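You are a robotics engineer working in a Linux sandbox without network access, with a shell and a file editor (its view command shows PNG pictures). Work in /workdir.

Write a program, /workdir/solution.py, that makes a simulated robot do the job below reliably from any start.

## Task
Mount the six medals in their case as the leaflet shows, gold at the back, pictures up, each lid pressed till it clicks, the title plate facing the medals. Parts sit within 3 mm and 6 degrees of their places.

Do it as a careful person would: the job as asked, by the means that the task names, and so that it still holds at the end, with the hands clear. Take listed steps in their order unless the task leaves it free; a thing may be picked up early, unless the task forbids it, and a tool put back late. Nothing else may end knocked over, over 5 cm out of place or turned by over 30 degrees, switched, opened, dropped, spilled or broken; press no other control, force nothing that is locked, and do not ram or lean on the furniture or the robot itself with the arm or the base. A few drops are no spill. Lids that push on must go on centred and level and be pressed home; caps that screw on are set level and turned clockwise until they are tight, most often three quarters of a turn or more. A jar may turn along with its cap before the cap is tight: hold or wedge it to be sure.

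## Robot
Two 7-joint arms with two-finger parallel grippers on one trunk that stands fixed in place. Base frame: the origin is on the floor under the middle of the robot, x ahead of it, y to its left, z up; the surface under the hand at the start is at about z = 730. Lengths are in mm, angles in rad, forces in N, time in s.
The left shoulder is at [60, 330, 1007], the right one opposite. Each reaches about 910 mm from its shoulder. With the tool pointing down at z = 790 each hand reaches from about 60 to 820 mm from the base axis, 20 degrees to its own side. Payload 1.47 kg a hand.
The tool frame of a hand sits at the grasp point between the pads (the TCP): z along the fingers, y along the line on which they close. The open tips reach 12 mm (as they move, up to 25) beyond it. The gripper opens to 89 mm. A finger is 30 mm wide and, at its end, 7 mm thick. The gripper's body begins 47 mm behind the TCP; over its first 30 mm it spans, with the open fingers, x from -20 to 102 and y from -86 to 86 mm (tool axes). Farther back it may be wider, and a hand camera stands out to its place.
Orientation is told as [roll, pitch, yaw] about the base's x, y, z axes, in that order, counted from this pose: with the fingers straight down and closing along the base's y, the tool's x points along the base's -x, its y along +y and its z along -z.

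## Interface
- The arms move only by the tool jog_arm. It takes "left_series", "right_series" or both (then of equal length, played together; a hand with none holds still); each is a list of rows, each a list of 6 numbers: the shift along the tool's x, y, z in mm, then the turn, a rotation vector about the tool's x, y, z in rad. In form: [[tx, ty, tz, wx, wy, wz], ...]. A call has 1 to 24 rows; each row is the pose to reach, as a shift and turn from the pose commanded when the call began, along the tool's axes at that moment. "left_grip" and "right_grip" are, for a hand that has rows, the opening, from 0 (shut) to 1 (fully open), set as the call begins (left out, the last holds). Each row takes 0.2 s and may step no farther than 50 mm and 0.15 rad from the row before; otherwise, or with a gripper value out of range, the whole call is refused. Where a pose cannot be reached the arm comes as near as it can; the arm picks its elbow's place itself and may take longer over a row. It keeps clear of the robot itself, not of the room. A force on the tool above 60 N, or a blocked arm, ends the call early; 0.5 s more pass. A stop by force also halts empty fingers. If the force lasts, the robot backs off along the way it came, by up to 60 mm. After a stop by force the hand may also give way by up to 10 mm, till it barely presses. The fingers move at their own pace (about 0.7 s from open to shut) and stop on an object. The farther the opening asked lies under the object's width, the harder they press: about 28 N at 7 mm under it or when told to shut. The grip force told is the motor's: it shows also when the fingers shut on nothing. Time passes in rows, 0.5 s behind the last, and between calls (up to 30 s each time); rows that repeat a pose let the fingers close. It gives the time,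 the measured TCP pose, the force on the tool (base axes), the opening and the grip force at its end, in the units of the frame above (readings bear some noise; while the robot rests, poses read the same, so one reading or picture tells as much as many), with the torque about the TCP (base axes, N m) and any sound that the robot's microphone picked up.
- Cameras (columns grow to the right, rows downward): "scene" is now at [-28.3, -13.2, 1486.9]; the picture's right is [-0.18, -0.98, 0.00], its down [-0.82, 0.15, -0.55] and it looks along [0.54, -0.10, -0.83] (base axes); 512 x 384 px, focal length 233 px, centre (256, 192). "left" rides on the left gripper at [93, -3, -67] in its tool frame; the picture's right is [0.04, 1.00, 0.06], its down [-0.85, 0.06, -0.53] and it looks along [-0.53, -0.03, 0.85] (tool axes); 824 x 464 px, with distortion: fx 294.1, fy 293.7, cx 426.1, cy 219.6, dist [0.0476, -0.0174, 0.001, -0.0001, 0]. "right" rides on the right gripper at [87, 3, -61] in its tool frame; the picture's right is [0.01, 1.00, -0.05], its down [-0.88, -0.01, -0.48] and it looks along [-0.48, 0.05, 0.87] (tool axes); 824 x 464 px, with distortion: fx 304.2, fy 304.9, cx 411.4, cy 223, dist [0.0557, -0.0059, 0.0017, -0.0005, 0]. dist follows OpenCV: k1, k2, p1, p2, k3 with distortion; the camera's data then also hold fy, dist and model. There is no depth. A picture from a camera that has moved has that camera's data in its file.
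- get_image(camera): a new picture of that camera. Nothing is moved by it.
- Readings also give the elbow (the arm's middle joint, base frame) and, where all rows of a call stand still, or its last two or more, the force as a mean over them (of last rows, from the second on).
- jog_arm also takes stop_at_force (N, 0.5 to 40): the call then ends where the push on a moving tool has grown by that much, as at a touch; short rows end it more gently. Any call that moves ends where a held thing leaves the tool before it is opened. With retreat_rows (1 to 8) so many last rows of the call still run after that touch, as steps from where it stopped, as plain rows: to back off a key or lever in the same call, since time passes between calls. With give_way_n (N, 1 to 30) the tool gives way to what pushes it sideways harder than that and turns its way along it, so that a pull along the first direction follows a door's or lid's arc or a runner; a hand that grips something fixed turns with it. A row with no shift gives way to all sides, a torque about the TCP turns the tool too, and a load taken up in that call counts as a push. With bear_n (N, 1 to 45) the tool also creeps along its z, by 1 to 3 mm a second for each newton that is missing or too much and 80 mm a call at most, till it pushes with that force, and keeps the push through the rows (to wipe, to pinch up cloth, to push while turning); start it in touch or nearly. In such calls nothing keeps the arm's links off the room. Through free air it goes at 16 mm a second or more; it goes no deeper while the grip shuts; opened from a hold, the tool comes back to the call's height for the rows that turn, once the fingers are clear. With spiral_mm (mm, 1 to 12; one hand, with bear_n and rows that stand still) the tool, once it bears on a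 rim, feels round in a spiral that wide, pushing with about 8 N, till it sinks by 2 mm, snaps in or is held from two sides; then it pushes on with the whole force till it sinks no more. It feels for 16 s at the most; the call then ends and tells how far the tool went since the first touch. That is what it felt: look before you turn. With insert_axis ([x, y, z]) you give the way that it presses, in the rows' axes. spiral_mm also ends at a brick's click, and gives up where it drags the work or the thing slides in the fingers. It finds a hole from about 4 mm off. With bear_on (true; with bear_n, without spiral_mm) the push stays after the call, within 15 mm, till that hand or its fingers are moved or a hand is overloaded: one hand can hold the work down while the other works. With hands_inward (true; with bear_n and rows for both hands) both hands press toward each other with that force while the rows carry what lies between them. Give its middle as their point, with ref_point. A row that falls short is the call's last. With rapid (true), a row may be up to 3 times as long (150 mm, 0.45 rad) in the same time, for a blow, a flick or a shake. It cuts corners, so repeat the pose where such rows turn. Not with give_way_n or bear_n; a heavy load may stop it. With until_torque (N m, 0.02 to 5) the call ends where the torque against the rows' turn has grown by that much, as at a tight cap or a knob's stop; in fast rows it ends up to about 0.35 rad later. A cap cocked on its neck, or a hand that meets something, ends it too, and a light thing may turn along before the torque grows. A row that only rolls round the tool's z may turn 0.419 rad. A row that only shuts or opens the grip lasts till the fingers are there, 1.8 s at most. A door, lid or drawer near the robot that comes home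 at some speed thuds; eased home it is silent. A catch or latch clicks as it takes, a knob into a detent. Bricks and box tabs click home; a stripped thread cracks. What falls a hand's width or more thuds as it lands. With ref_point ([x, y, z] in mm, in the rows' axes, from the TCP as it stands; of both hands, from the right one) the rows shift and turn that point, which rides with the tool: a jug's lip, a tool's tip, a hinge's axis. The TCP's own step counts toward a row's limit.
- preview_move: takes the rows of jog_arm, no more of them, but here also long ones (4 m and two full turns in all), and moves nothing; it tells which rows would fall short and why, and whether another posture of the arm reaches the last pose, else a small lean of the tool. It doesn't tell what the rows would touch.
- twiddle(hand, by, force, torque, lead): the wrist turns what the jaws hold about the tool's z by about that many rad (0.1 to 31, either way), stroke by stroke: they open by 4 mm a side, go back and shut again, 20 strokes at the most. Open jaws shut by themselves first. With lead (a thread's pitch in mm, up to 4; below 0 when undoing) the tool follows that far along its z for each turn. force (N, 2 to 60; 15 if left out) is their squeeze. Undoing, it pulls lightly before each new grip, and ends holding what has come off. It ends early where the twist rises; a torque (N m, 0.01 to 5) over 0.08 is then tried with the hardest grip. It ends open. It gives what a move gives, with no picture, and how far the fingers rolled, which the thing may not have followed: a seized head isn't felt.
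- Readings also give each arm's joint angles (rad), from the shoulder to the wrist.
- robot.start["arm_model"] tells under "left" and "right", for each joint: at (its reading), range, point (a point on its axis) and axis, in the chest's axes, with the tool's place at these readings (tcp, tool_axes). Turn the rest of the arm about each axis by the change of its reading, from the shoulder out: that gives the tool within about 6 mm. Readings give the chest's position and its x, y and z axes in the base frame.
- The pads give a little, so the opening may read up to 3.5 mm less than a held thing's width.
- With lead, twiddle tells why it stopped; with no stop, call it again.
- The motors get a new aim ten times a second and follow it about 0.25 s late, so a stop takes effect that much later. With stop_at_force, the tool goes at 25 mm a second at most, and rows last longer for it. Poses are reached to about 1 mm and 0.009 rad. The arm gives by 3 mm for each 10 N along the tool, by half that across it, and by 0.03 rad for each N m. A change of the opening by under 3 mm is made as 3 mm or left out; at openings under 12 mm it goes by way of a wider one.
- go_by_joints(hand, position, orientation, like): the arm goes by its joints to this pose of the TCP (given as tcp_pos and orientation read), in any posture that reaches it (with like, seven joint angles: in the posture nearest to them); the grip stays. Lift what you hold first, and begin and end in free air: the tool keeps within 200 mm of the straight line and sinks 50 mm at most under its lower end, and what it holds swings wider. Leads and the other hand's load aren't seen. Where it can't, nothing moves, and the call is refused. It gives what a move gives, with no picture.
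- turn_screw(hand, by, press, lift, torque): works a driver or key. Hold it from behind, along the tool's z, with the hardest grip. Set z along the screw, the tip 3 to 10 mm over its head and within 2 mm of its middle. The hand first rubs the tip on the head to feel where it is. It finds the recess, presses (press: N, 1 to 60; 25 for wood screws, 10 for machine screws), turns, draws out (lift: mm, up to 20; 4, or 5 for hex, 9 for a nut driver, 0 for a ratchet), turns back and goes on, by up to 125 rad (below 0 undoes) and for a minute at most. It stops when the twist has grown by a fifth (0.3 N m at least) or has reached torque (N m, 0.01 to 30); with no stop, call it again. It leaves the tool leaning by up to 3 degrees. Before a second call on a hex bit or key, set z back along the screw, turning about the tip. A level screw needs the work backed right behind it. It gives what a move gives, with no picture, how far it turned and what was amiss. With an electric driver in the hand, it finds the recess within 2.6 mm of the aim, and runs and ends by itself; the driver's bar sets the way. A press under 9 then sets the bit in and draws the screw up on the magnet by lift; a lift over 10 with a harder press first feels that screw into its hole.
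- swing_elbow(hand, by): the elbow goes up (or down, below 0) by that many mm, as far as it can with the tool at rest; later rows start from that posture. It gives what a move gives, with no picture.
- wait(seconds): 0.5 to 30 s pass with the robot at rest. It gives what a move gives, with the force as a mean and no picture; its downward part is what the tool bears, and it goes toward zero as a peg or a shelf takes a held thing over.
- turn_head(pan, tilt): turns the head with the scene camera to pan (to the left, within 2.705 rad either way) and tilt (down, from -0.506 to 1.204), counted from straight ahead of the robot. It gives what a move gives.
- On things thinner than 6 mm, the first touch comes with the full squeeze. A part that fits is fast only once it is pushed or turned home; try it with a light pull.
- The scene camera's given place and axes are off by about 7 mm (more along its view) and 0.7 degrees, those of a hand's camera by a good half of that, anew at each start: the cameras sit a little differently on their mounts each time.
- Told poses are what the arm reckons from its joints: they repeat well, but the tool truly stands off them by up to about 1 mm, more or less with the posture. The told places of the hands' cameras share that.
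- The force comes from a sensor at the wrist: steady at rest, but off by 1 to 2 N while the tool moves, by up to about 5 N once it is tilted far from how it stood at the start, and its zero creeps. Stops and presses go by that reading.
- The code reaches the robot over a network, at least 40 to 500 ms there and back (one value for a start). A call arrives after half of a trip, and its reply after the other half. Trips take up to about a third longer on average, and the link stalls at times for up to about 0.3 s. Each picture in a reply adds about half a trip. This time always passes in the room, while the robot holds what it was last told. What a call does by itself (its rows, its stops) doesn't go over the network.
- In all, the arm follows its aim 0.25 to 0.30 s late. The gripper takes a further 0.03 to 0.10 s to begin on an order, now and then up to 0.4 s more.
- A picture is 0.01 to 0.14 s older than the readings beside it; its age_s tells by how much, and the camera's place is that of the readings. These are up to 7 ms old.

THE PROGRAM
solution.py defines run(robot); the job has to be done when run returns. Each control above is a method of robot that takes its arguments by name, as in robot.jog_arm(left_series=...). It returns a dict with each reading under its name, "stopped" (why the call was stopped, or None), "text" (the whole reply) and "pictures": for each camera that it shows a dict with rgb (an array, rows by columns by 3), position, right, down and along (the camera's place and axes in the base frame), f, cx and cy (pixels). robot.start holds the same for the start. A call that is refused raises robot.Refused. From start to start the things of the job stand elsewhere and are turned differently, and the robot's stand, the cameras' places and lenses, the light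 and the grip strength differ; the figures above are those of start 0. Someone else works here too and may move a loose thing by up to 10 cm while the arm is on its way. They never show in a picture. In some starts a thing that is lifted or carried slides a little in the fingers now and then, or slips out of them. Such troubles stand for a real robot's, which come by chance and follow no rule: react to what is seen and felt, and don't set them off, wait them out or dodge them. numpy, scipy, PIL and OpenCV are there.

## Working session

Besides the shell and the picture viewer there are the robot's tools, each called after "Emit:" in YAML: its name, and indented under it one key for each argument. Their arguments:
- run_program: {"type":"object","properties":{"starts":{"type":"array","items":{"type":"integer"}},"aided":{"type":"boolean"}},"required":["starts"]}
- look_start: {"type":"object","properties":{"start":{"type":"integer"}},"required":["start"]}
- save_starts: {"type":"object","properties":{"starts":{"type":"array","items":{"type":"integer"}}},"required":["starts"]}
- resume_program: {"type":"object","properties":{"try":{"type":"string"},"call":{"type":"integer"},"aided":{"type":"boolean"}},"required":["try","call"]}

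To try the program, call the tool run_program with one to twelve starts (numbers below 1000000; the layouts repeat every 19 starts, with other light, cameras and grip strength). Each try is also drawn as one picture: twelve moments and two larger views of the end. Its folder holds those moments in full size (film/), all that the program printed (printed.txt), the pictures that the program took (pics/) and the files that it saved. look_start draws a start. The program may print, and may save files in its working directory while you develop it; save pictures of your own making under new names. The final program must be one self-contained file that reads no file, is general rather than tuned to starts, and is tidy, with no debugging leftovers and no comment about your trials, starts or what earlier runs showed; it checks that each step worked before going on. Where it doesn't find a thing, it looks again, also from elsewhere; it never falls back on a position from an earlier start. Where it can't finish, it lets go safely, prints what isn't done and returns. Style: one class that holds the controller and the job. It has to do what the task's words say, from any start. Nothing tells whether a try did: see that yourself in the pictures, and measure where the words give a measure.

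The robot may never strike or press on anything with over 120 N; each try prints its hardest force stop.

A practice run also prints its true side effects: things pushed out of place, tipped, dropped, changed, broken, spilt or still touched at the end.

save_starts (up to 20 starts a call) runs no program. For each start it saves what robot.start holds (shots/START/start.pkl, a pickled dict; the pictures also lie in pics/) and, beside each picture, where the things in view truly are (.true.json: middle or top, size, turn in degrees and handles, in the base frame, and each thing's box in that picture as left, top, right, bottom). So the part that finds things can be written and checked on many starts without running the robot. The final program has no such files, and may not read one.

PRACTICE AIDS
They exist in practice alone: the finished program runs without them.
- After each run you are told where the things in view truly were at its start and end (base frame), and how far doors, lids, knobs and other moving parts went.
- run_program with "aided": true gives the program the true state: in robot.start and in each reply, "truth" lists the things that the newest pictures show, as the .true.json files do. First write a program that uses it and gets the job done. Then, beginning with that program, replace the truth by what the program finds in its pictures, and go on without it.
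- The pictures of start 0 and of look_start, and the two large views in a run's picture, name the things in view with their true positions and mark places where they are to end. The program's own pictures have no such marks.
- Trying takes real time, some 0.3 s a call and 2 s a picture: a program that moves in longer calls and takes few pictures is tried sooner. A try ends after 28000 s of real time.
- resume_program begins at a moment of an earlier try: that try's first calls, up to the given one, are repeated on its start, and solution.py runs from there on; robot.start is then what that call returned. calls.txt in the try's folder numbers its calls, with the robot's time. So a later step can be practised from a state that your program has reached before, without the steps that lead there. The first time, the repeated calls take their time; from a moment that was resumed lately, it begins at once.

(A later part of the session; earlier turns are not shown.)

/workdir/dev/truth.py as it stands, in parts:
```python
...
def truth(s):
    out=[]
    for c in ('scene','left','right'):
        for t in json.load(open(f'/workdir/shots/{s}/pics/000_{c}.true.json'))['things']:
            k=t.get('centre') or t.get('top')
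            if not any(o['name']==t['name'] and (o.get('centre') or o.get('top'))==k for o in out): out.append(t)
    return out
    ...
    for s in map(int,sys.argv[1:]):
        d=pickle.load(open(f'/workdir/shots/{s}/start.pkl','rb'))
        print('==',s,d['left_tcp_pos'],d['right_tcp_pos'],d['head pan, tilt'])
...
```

Emit:
run_program:
  starts: [0]
  aided: true

```text
start 0: the program crashed; ended at 5 s after 3 calls; force stops 0; side effects: none; picture: runs/002_start0/film.png
truly, at the start (base frame, mm): large capsule middle [467.0, -360.0, 748.0], turned 175.0 degrees; large gold medal middle [406.0, 135.0, 753.0], turned -58.0 degrees; large capsule middle [590.0, 24.0, 748.0], turned 124.0 degrees; large silver medal middle [373.0, -416.0, 753.0], turned -72.0 degrees; medium capsule middle [610.0, -523.0, 748.0], turned -28.0 degrees; medium gold medal middle [380.0, -339.0, 753.0], turned 81.0 degrees; medium capsule middle [475.0, -438.0, 748.0], turned 34.0 degrees; medium silver medal middle [402.0, 54.0, 753.0], turned -79.0 degrees; small capsule middle [608.0, 236.0, 748.0], turned -68.0 degrees; small gold medal middle [372.0, -501.0, 753.0], turned 63.0 degrees; small capsule middle [457.0, -511.0, 748.0], turned 78.0 degrees; small silver medal middle [409.0, 215.0, 753.0], turned 74.0 degrees; title plate middle [337.0, -153.0, 759.0], turned 69.0 degrees; large capsule lid middle [557.0, -447.0, 746.0], turned -101.0 degrees; large capsule lid middle [473.0, 170.0, 746.0], turned -120.0 degrees; medium capsule lid middle [639.0, 182.0, 746.0], turned 161.0 degrees
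truly, at the end (base frame, mm): large capsule middle [467.0, -360.0, 748.0], turned 175.0 degrees; large gold medal middle [406.0, 135.0, 753.0], turned -58.0 degrees; large capsule middle [590.0, 24.0, 748.0], turned 124.0 degrees; large silver medal middle [373.0, -416.0, 753.0], turned -72.0 degrees; medium capsule middle [610.0, -523.0, 748.0], turned -28.0 degrees; medium gold medal middle [380.0, -339.0, 753.0], turned 81.0 degrees; medium capsule middle [475.0, -438.0, 748.0], turned 34.0 degrees; medium silver medal middle [402.0, 54.0, 753.0], turned -79.0 degrees; small capsule middle [608.0, 236.0, 748.0], turned -68.0 degrees; small gold medal middle [372.0, -501.0, 753.0], turned 63.0 degrees; small capsule middle [457.0, -511.0, 748.0], turned 78.0 degrees; small silver medal middle [409.0, 215.0, 753.0], turned 74.0 degrees; title plate middle [337.0, -153.0, 759.0], turned 69.0 degrees; large capsule lid middle [557.0, -447.0, 746.0], turned -101.0 degrees; large capsule lid middle [473.0, 170.0, 746.0], turned -120.0 degrees; medium capsule lid middle [639.0, 182.0, 746.0], turned 161.0 degrees
, 'size': [53.0, 53.0, 8.0], 'yaw': -120.0, 'tilt': 0, 'foot_top_z': [742.0, 750.0]}
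{'name': 'medium capsule lid', 'centre': [639.0, 182.0, 746.0], 'size': [46.0, 46.0, 8.0], 'yaw': 161.0, 'tilt': 0, 'foot_top_z': [742.0, 750.0]}
time: 2.2
left_tcp_pos: [350.0, 300.5, 1049.9]
left_orientation: [0.0, 0.0, 0.002]
left_force: [0.0, 0.2, -0.3]
left_torque: [-0.03, 0.0, 0.01]
left_grip_width: 88.8
left_gripper_force: 0.2
left_joint angles: [0.473, -0.677, -0.267, 2.367, -0.168, 1.436, -2.855]
left_elbow: [-61.9, 408.1, 1267.2]
right_tcp_pos: [384.8, -344.1, 1071.8]
right_orientation: [0.0, 0.0, -0.002]
right_force: [0.0, 0.2, -0.1]
right_torque: [-0.03, -0.01, 0.0]
right_grip_width: 88.8
right_gripper_force: 0.0
right_joint angles: [1.283, -0.963, -0.794, 2.171, -0.634, 1.724, -2.496]
right_elbow: [33.8, -551.0, 1205.0]
left joints allow a turn about the tool's z of: [1.571, -6.283]
chest position: [-0.0, 0.1, 1007.1]
chest axes: [[1.0, 0.0001, 0.0], [-0.0001, 1.0, 0.0], [0.0, 0.0, 1.0]]
head pan, tilt: [-0.176, 0.988]
dict_keys(['stopped', 'text', 'time', 'left_tcp_pos', 'left_orientation', 'left_force', 'left_torque', 'left_grip_width', 'left_gripper_force', 'left_joint angles', 'left_elbow', 'right_tcp_pos', 'right_orientation', 'right_force', 'right_torque', 'right_grip_width', 'right_gripper_force', 'right_joint angles', 'right_elbow', "left joints allow a turn about the tool's z of", 'chest position', 'chest axes', 'head pan, tilt', 'truth', 'pictures']) dict_keys([])
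leaf0 cmd [ 571.7 -225.2  997.2] meas [ 571.4 -226.2  997.9] [0.0, -0.499, -0.148] [1.674, -0.511, -1.264, 2.197, -1.011, 0.874, -2.059] 4.1
Traceback (most recent call last):
  File "solution.py", line 57, in run
    b.look(h,[720,-230,850],300,ori(-0.15,-0.5),'leaf0')
    ~~~~~~^^^^^^^^^^^^^^^^^^^^^^^^^^^^^^^^^^^^^^^^^^^^^^
  File "solution.py", line 48, in look
    return s.snap(h,name)
           ~~~~~~^^^^^^^^
  File "solution.py", line 39, in snap
    if h!='scene': p['pose']=s.pose(h); p['width']=s.last[h+'_grip_width']
                             ~~~~~~^^^
  File "solution.py", line 18, in pose
    return np.array(s.last[h+'_tcp_pos'],float),Rot.from_euler('xyz',s.last[h+'_orientation']).as_matrix()@R0
                    ~~~~~~^^^^^^^^^^^^^^
KeyError: 'right_tcp_pos'
```

```bash
cd /workdir && for f in dev/base.py solution.py; do python3 - $f <<'E'
import sys
f=sys.argv[1]; t=open(f).read()
t=t.replace("""        s.last=s.r.get_image(camera=h)
        p=dict(s.last['pictures'][h]); """,
"""        g=s.r.get_image(camera=h)
        p=dict(g['pictures'][h]); p['text']=g['text']""").replace("p['truth']=s.last.get('truth')","p['truth']=g.get('truth')")
open(f,'w').write(t)
E
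done
```

```text
(no output)
```

Emit:
run_program:
  starts: [0]
  aided: true

```text
start 0: the program ran to its end; ended at 37 s after 33 calls; force stops 0; side effects: none; picture: runs/003_start0/film.png
truly, at the start (base frame, mm): large capsule middle [467.0, -360.0, 748.0], turned 175.0 degrees; large gold medal middle [406.0, 135.0, 753.0], turned -58.0 degrees; large capsule middle [590.0, 24.0, 748.0], turned 124.0 degrees; large silver medal middle [373.0, -416.0, 753.0], turned -72.0 degrees; medium capsule middle [610.0, -523.0, 748.0], turned -28.0 degrees; medium gold medal middle [380.0, -339.0, 753.0], turned 81.0 degrees; medium capsule middle [475.0, -438.0, 748.0], turned 34.0 degrees; medium silver medal middle [402.0, 54.0, 753.0], turned -79.0 degrees; small capsule middle [608.0, 236.0, 748.0], turned -68.0 degrees; small gold medal middle [372.0, -501.0, 753.0], turned 63.0 degrees; small capsule middle [457.0, -511.0, 748.0], turned 78.0 degrees; small silver medal middle [409.0, 215.0, 753.0], turned 74.0 degrees; title plate middle [337.0, -153.0, 759.0], turned 69.0 degrees; large capsule lid middle [557.0, -447.0, 746.0], turned -101.0 degrees; large capsule lid middle [473.0, 170.0, 746.0], turned -120.0 degrees; medium capsule lid middle [639.0, 182.0, 746.0], turned 161.0 degrees
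truly, at the end (base frame, mm): large capsule middle [467.0, -360.0, 748.0], turned 175.0 degrees; large gold medal middle [406.0, 135.0, 753.0], turned -58.0 degrees; large capsule middle [590.0, 24.0, 748.0], turned 124.0 degrees; large silver medal middle [373.0, -416.0, 753.0], turned -72.0 degrees; medium capsule middle [610.0, -523.0, 748.0], turned -28.0 degrees; medium gold medal middle [380.0, -339.0, 753.0], turned 81.0 degrees; medium capsule middle [475.0, -438.0, 748.0], turned 34.0 degrees; medium silver medal middle [402.0, 54.0, 753.0], turned -79.0 degrees; small capsule middle [608.0, 236.0, 748.0], turned -68.0 degrees; small gold medal middle [372.0, -501.0, 753.0], turned 63.0 degrees; small capsule middle [457.0, -511.0, 748.0], turned 78.0 degrees; small silver medal middle [409.0, 215.0, 753.0], turned 74.0 degrees; title plate middle [337.0, -153.0, 759.0], turned 69.0 degrees; large capsule lid middle [557.0, -447.0, 746.0], turned -101.0 degrees; large capsule lid middle [473.0, 170.0, 746.0], turned -120.0 degrees; medium capsule lid middle [639.0, 182.0, 746.0], turned 161.0 degrees
-61.9, 408.1, 1267.2]
right_tcp_pos: [571.7, -226.3, 997.6]
right_orientation: [-0.002, -0.498, -0.154]
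right_force: [1.1, -1.0, -0.8]
right_torque: [0.1, 0.05, 0.07]
right_grip_width: 88.8
right_gripper_force: 0.0
right_joint angles: [1.669, -0.494, -1.264, 2.196, -0.993, 0.866, -2.061]
right_elbow: [121.9, -449.9, 1273.0]
right joints allow a turn about the tool's z of: [5.411, -1.047]
chest position: [-0.0, -0.0, 1007.1]
chest axes: [[1.0, 0.0, -0.0001], [0.0, 1.0, 0.0001], [0.0001, -0.0001, 1.0]]
head pan, tilt: [-0.176, 0.988]
leaf1 cmd [ 638.  -160.8  971.4] meas [ 637.7 -160.8  971.8] [-0.003, -0.599, -0.15] [2.332, -0.443, -1.85, 1.99, -1.147, 0.771, -1.878] 6.0
leaf2 cmd [ 618.  -290.8  971.4] meas [ 617.7 -291.   971.3] [-0.003, -0.6, -0.15] [1.707, -0.398, -1.543, 2.201, -1.087, 0.578, -2.11] 7.9
leaf3 cmd [ 627.5 -163.8  905.7] meas [ 628.  -164.6  905.9] [0.001, -0.398, -0.153] [2.426, -0.6, -1.943, 1.95, -1.075, 0.852, -1.963] 9.8
leaf4 cmd [ 607.5 -293.8  905.7] meas [ 607.4 -293.9  905.5] [0.003, -0.4, -0.153] [1.943, -0.527, -1.772, 2.154, -1.025, 0.696, -2.192] 11.7
case cmd [ 479.9 -183.6  879.9] meas [ 479.5 -183.8  880.2] [0.0, -0.002, 0.002] [2.023, -0.579, -1.576, 2.231, -0.695, 1.028, -2.293] 13.9
case2 cmd [ 553.8 -180.1  818.8] meas [ 554.6 -180.   819.1] [0.0, 0.002, 0.002] [2.412, -0.757, -1.974, 1.979, -0.845, 1.005, -2.288] 15.5
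plate cmd [ 346.  -163.6  836.5] meas [ 345.4 -164.8  836.8] [0.0, -0.005, 0.0] [1.686, -0.613, -1.206, 2.667, -0.773, 0.881, -2.035] 17.8
plate2 cmd [ 315.1 -163.6  833.9] meas [ 315.  -163.6  834.3] [0.002, -0.4, 0.0] [1.358, -0.651, -0.815, 2.96, -1.257, 0.707, -1.536] 19.4
plate3 cmd [ 349.6 -147.2  836.5] meas [ 349.1 -147.3  836.3] [0.0, 0.0, 1.306] [1.972, -1.042, -1.365, 2.576, -1.11, 1.234, -3.063] 22.4
medal cmd [ 391.6 -425.7  813. ] meas [ 391.2 -426.8  813.1] [0.005, 0.002, 0.002] [1.169, -1.059, -1.456, 2.574, -1.183, 1.203, -2.585] 25.4
medal2 cmd [ 354.5 -425.7  813.1] meas [ 354.3 -426.2  813.4] [-0.005, -0.6, 0.007] [0.443, -1.279, -1.672, 3.042, -1.932, 0.719, -2.642] 27.5
caps cmd [ 490.5 -369.2  801.3] meas [ 491.  -369.3  801.8] [-0.005, 0.0, 0.004] [1.669, -1.14, -1.611, 2.271, -1.26, 1.272, -2.403] 29.5
lid cmd [ 580.5 -456.2  797.3] meas [ 581.4 -456.4  797.3] [0.002, 0.002, 0.005] [1.829, -1.197, -1.733, 1.866, -1.248, 1.319, -2.665] 31.3
lid2 cmd [ 547.4 -456.2  801.6] meas [ 547.3 -455.7  801.6] [-0.005, -0.602, 0.0] [1.351, -1.267, -1.754, 2.393, -1.95, 0.756, -2.321] 33.3
```

```bash
cd /workdir; ls runs/003_start0 runs/003_start0/pics | head -70; cat > dev/mont.py <<'E'
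import sys,pickle,numpy as np,cv2
def load(f):
    if f.endswith('.pkl'): return pickle.load(open(f,'rb'))['rgb'][:,:,::-1]
    return cv2.imread(f)
def mont(ims,cols,out='/workdir/dev/m.png'):
    h=max(i.shape[0] for i in ims); w=max(i.shape[1] for i in ims)
    rows=(len(ims)+cols-1)//cols
    W=np.zeros((rows*h,cols*w,3),np.uint8)
    for k,i in enumerate(ims):
        if i.ndim==2: i=cv2.cvtColor(i,cv2.COLOR_GRAY2BGR)
        W[k//cols*h:k//cols*h+i.shape[0],k%cols*w:k%cols*w+i.shape[1]]=i
    cv2.imwrite(out,W)
if __name__=='__main__':
    mont([load(f)[::-1,::-1] for f in sys.argv[2:]],int(sys.argv[1]))
E
cd runs/003_start0; python3 ../../dev/mont.py 2 leaf0.pkl leaf1.pkl leaf2.pkl leaf3.pkl leaf4.pkl case.pkl
```

```text
runs/003_start0:
calls.txt
caps.pkl
case.pkl
case2.pkl
film
film.png
leaf0.pkl
leaf1.pkl
leaf2.pkl
leaf3.pkl
leaf4.pkl
lid.pkl
lid2.pkl
medal.pkl
medal2.pkl
pics
plate.pkl
plate2.pkl
plate3.pkl
printed.txt
scene.pkl
solution.py

runs/003_start0/pics:
000_left.json
000_left.png
000_right.json
000_right.png
000_scene.json
000_scene.png
003_right.json
003_right.png
006_right.json
006_right.png
008_right.json
008_right.png
010_right.json
010_right.png
013_right.json
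013_right.png
015_right.json
015_right.png
017_right.json
017_right.png
020_right.json
020_right.png
022_right.json
022_right.png
024_right.json
024_right.png
027_right.json
027_right.png
029_right.json
029_right.png
031_right.json
031_right.png
034_right.json
034_right.png
036_right.json
036_right.png
039_scene.json
039_scene.png
```

View /workdir/dev/m.png

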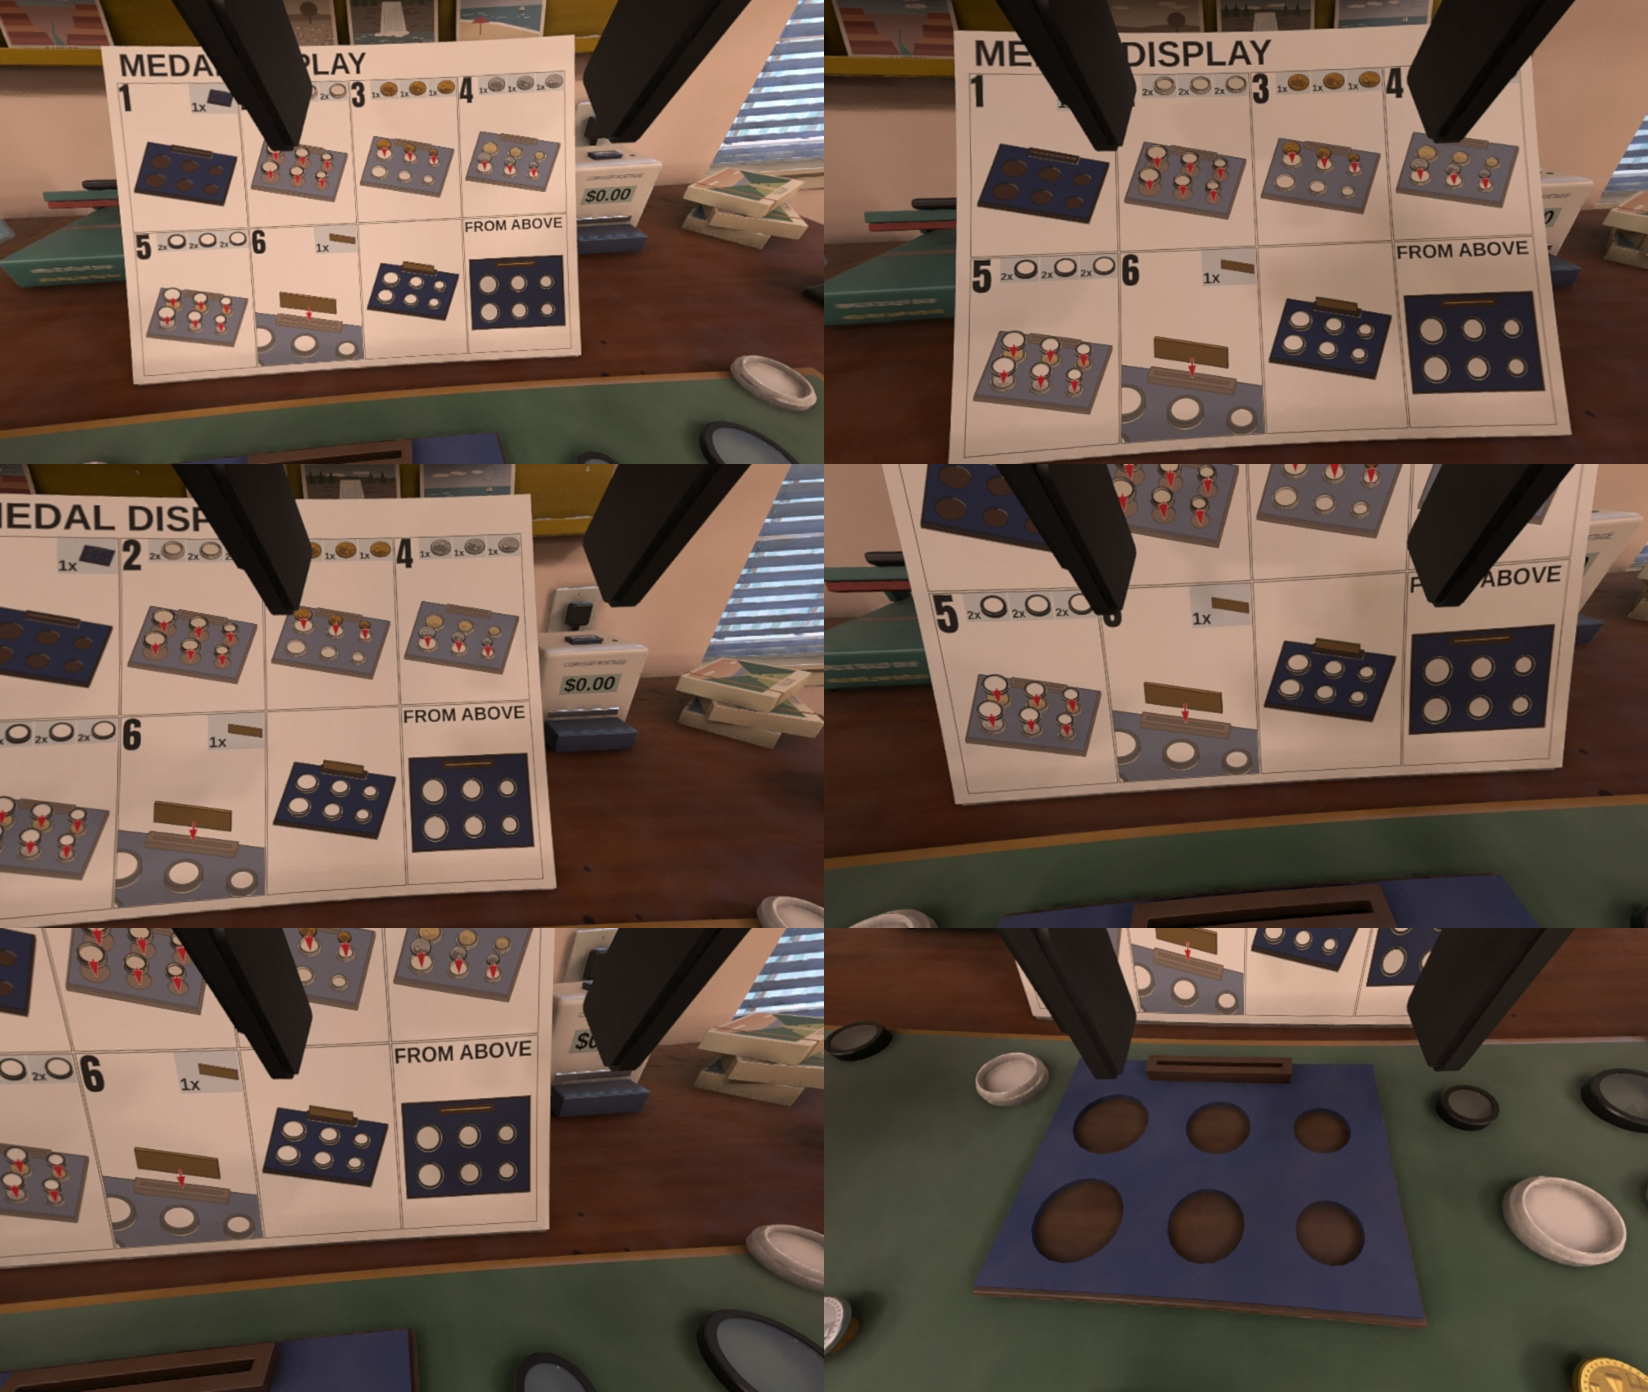

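```bash
cd /workdir/runs/003_start0; python3 ../../dev/mont.py 2 case2.pkl plate.pkl plate2.pkl plate3.pkl medal.pkl medal2.pkl; cp ../../dev/m.png ../../dev/m1.png;  python3 ../../dev/mont.py 2 caps.pkl lid.pkl lid2.pkl
```

```text
(no output)
```

View /workdir/dev/m1.png

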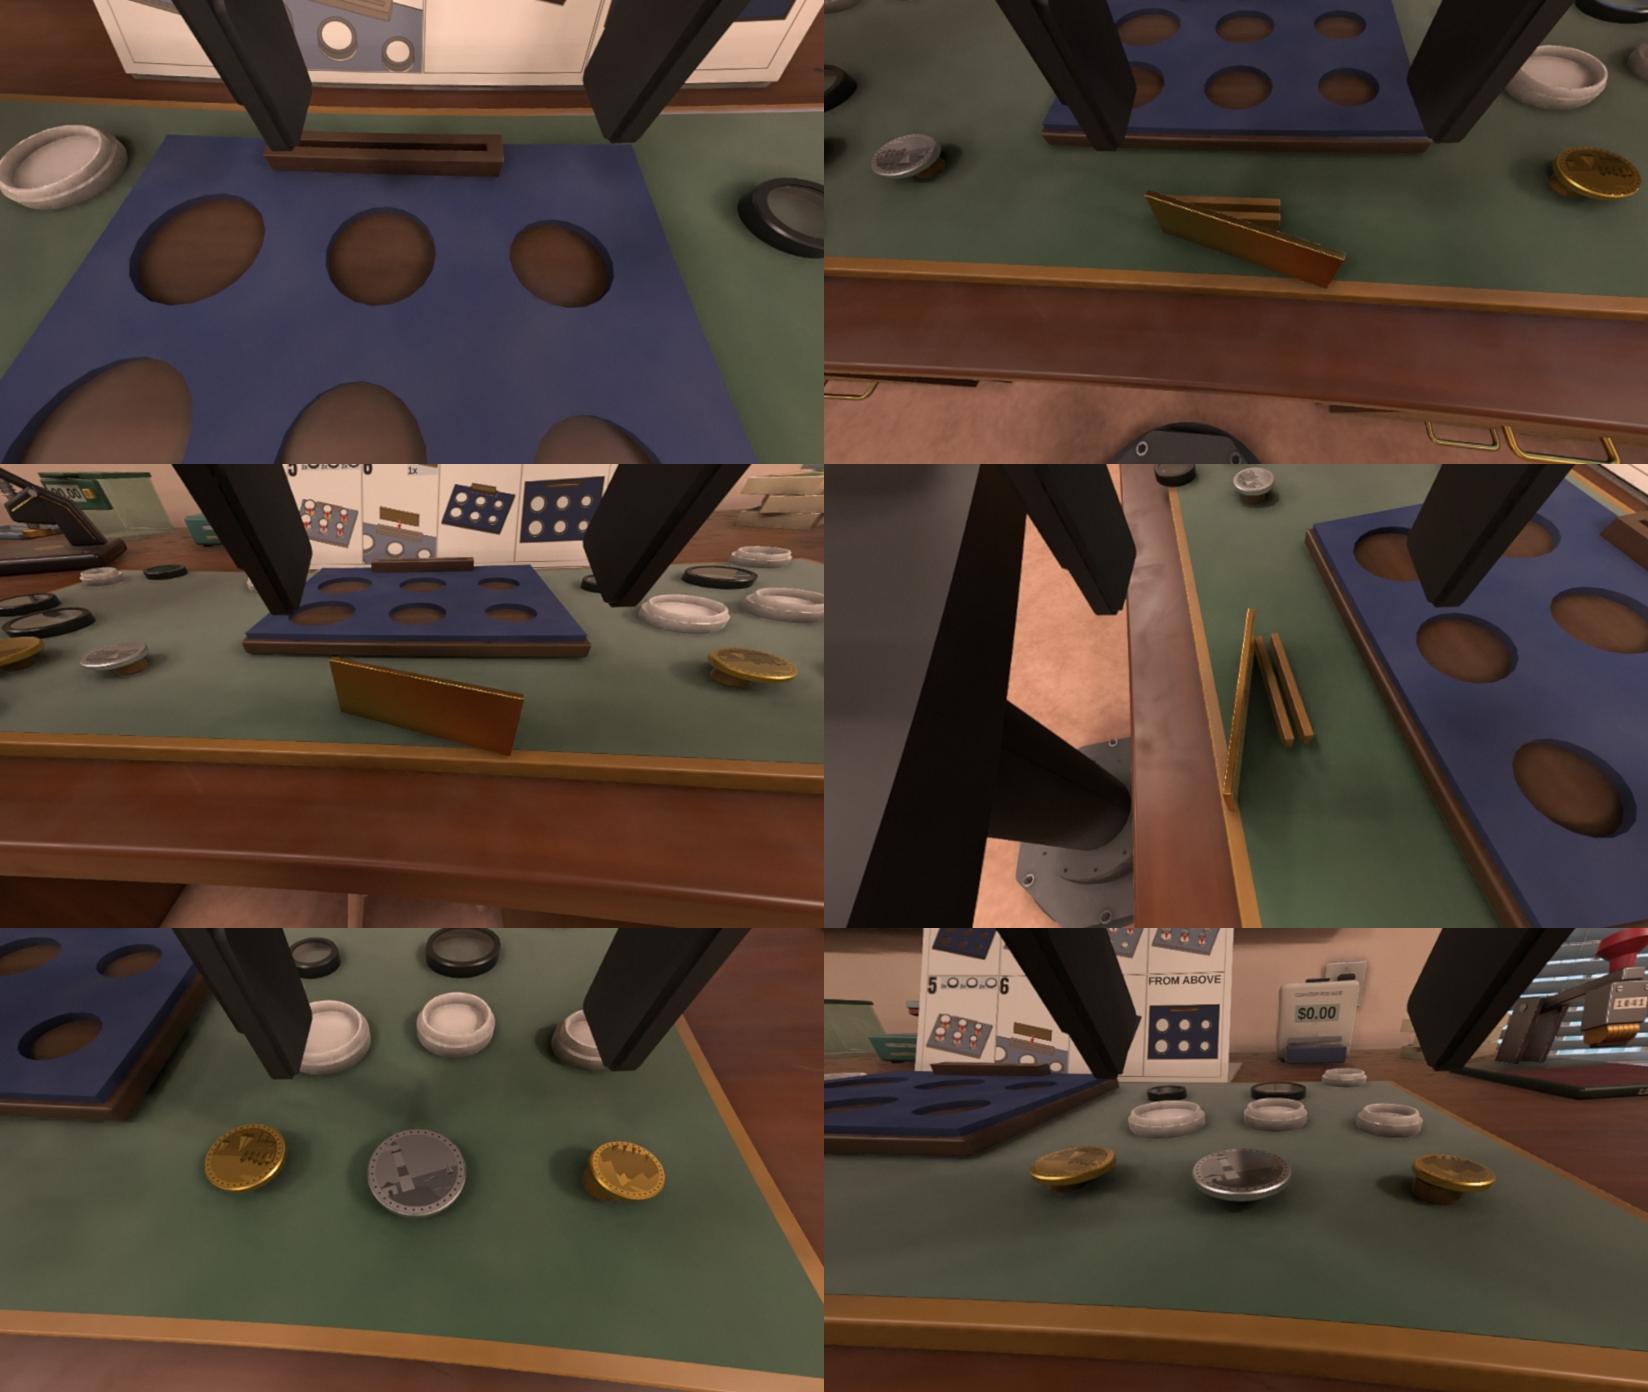

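View /workdir/dev/m.png

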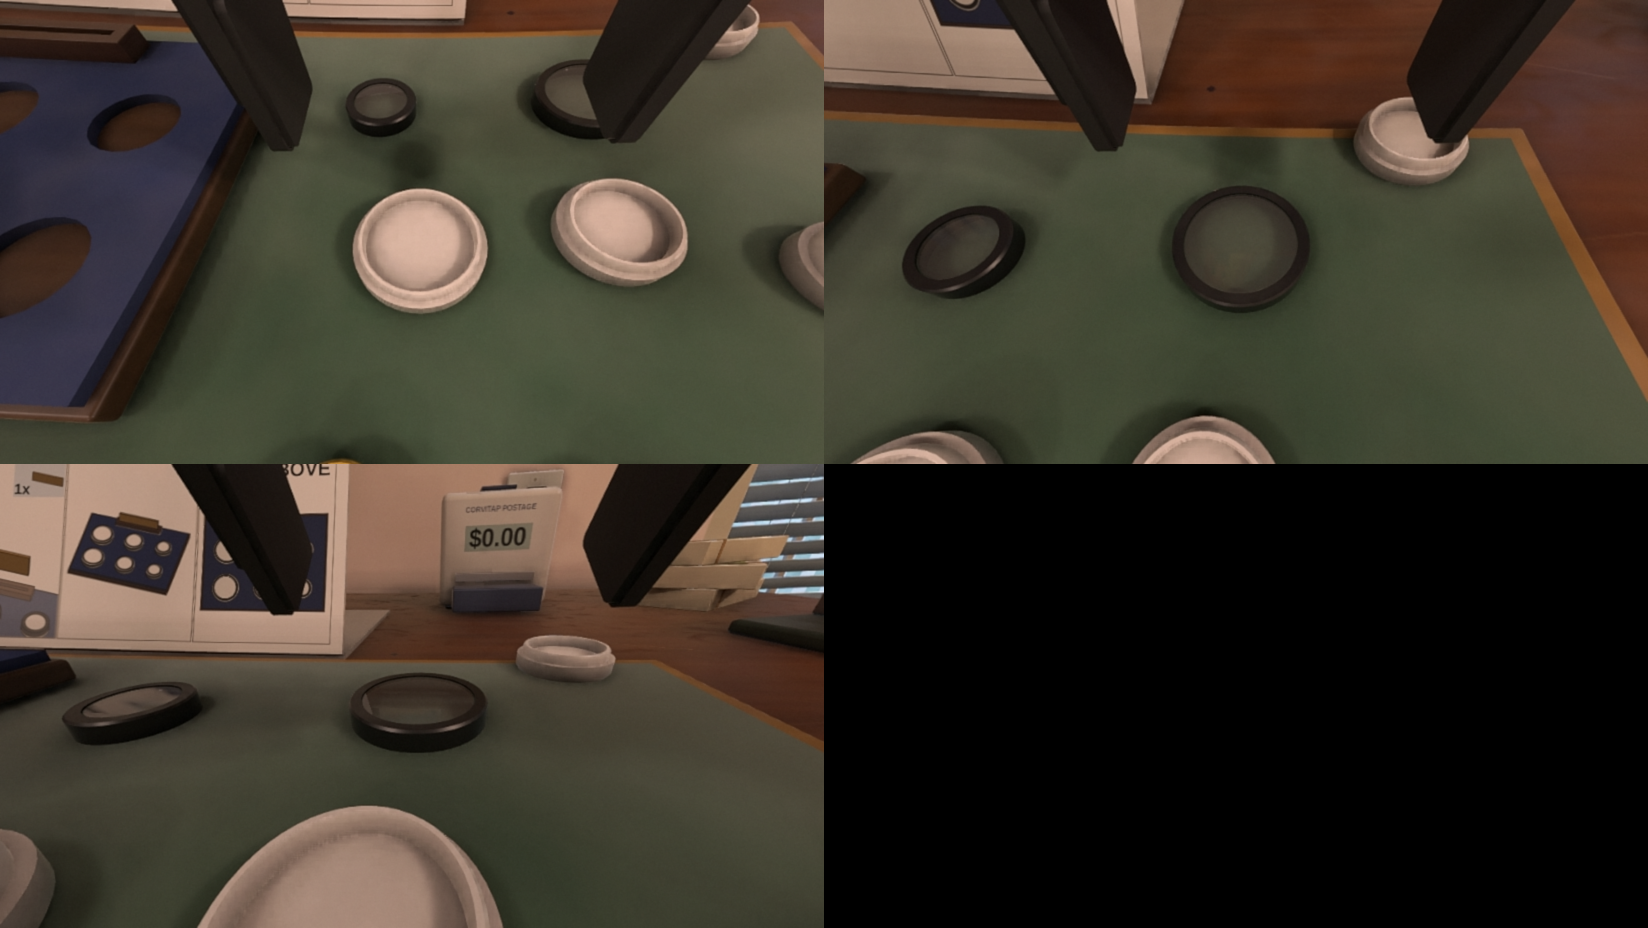

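```bash
cd /workdir && cat > dev/geo.py <<'E'
import numpy as np, cv2, pickle
def axes(p):
    A=np.array([p['right'],p['down'],p['along']]); U,_,V=np.linalg.svd(A); return U@V
def proj(p,X):
    q=(np.asarray(X,float)-p['position'])@axes(p).T
    z=np.maximum(q[...,2],1e-3); x=q[...,0]/z; y=q[...,1]/z
    k1,k2,p1,p2,k3=p.get('dist',np.zeros(5))
    r=np.minimum(x*x+y*y,3.2); g=1+r*(k1+r*(k2+r*k3))
    xd=x*g+2*p1*x*y+p2*(r+2*x*x); yd=y*g+p1*(r+2*y*y)+2*p2*x*y
    return np.stack([p['f']*xd+p['cx'],p.get('fy',p['f'])*yd+p['cy']],-1)
def ray(p,uv):
    K=np.array([[p['f'],0,p['cx']],[0,p.get('fy',p['f']),p['cy']],[0,0,1]])
    n=cv2.undistortPointsIter(np.array(uv,float).reshape(-1,1,2),K,np.array(p.get('dist',np.zeros(5)),float),None,None,(3,30,1e-6)).reshape(-1,2)
    return np.c_[n,np.ones(len(n))]@axes(p)
def onz(p,uv,z):
    d=ray(p,uv); return p['position']+d*((z-p['position'][2])/d[:,2])[:,None]
def ortho(p,x0,x1,y0,y1,z,res=1.):
    X,Y=np.meshgrid(np.arange(x1,x0,-res),np.arange(y1,y0,-res),indexing='ij')
    uv=proj(p,np.stack([X,Y,X*0+z],-1)).astype(np.float32)
    return cv2.remap(p['rgb'],uv[...,0],uv[...,1],cv2.INTER_CUBIC)
E
python3 - <<'E'
import sys; sys.path.insert(0,'dev')
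from geo import *; from truth import truth; from mont import mont
ims=[]
for s in range(19):
    d=pickle.load(open(f'shots/{s}/start.pkl','rb')); T=truth(s)
    z=np.median([t['foot_top_z'][0] for t in T if 'capsule' in t['name']])
    M=np.array([t['centre'] for t in T if 'medal' in t['name']]).mean(0)
    x0,x1,y0,y1=M[0]-110,M[0]+330,M[1]-440,M[1]+440
    a=ortho(d['pictures']['left'],x0,x1,y0,y1,z+12,1.6); b=ortho(d['pictures']['right'],x0,x1,y0,y1,z+12,1.6)
    w=a.shape[1]; a[:,int(w*.33):]=b[:,int(w*.33):]
    sc=ortho(d['pictures']['scene'],x0,x1,y0,y1,z+14,1.).astype(float)
    m=((sc[...,2]>sc[...,1]*1.1)&(sc[...,2]>sc[...,0]*1.0)).astype(np.uint8)
    m=cv2.morphologyEx(m,cv2.MORPH_OPEN,np.ones((7,7)))
    c=max(cv2.findContours(m,0,1)[0],key=cv2.contourArea); r=cv2.minAreaRect(c)
    print(s,z,'case',round(x1-r[0][1]),round(y1-r[0][0]),np.round(r[1]),round(r[2],1),'medal mean',M.round())
    a=np.ascontiguousarray(a[:,:,::-1]); cv2.putText(a,str(s),(5,20),0,.7,(255,255,255),2); ims.append(a)
mont(ims[1:],3)
E
```

```text
0 742.0 case 506 -159 [240. 180.] 3.3 medal mean [ 390. -142.  753.]
1 742.0 case 568 -27 [247. 188.] 2.5 medal mean [441. -13. 752.]
2 738.0 case 519 107 [179. 237.] 85.4 medal mean [405. 103. 749.]
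3 732.0 case 571 26 [238. 181.] 0.6 medal mean [450.  18. 742.]
4 747.0 case 658 112 [182. 243.] 87.5 medal mean [534. 103. 757.]
5 734.0 case 580 -29 [233. 175.] 3.3 medal mean [467. -22. 745.]
6 750.0 case 615 -4 [232. 176.] 0.5 medal mean [506.   4. 760.]
7 744.0 case 559 11 [244. 182.] 1.1 medal mean [440.  -5. 755.]
8 740.0 case 691 -88 [234. 180.] 5.3 medal mean [561. -83. 750.]
9 747.0 case 721 -33 [195. 252.] 83.8 medal mean [579. -52. 758.]
10 736.0 case 643 51 [234. 176.] 1.1 medal mean [532.  52. 747.]
11 737.0 case 645 6 [184. 244.] 90.0 medal mean [532.  -3. 747.]
12 748.0 case 526 83 [177. 238.] 86.4 medal mean [423.  74. 758.]
13 737.0 case 630 -117 [231. 172.] 2.7 medal mean [ 525. -115.  748.]
14 750.0 case 686 -2 [186. 245.] 83.1 medal mean [553. -12. 761.]
15 743.0 case 573 102 [173. 235.] 85.6 medal mean [465.  96. 753.]
16 738.0 case 676 -99 [230. 174.] 2.5 medal mean [554. -98. 748.]
17 747.0 case 592 -48 [176. 237.] 90.0 medal mean [486. -48. 758.]
18 740.0 case 573 -12 [172. 229.] 89.3 medal mean [471. -14. 750.]
```

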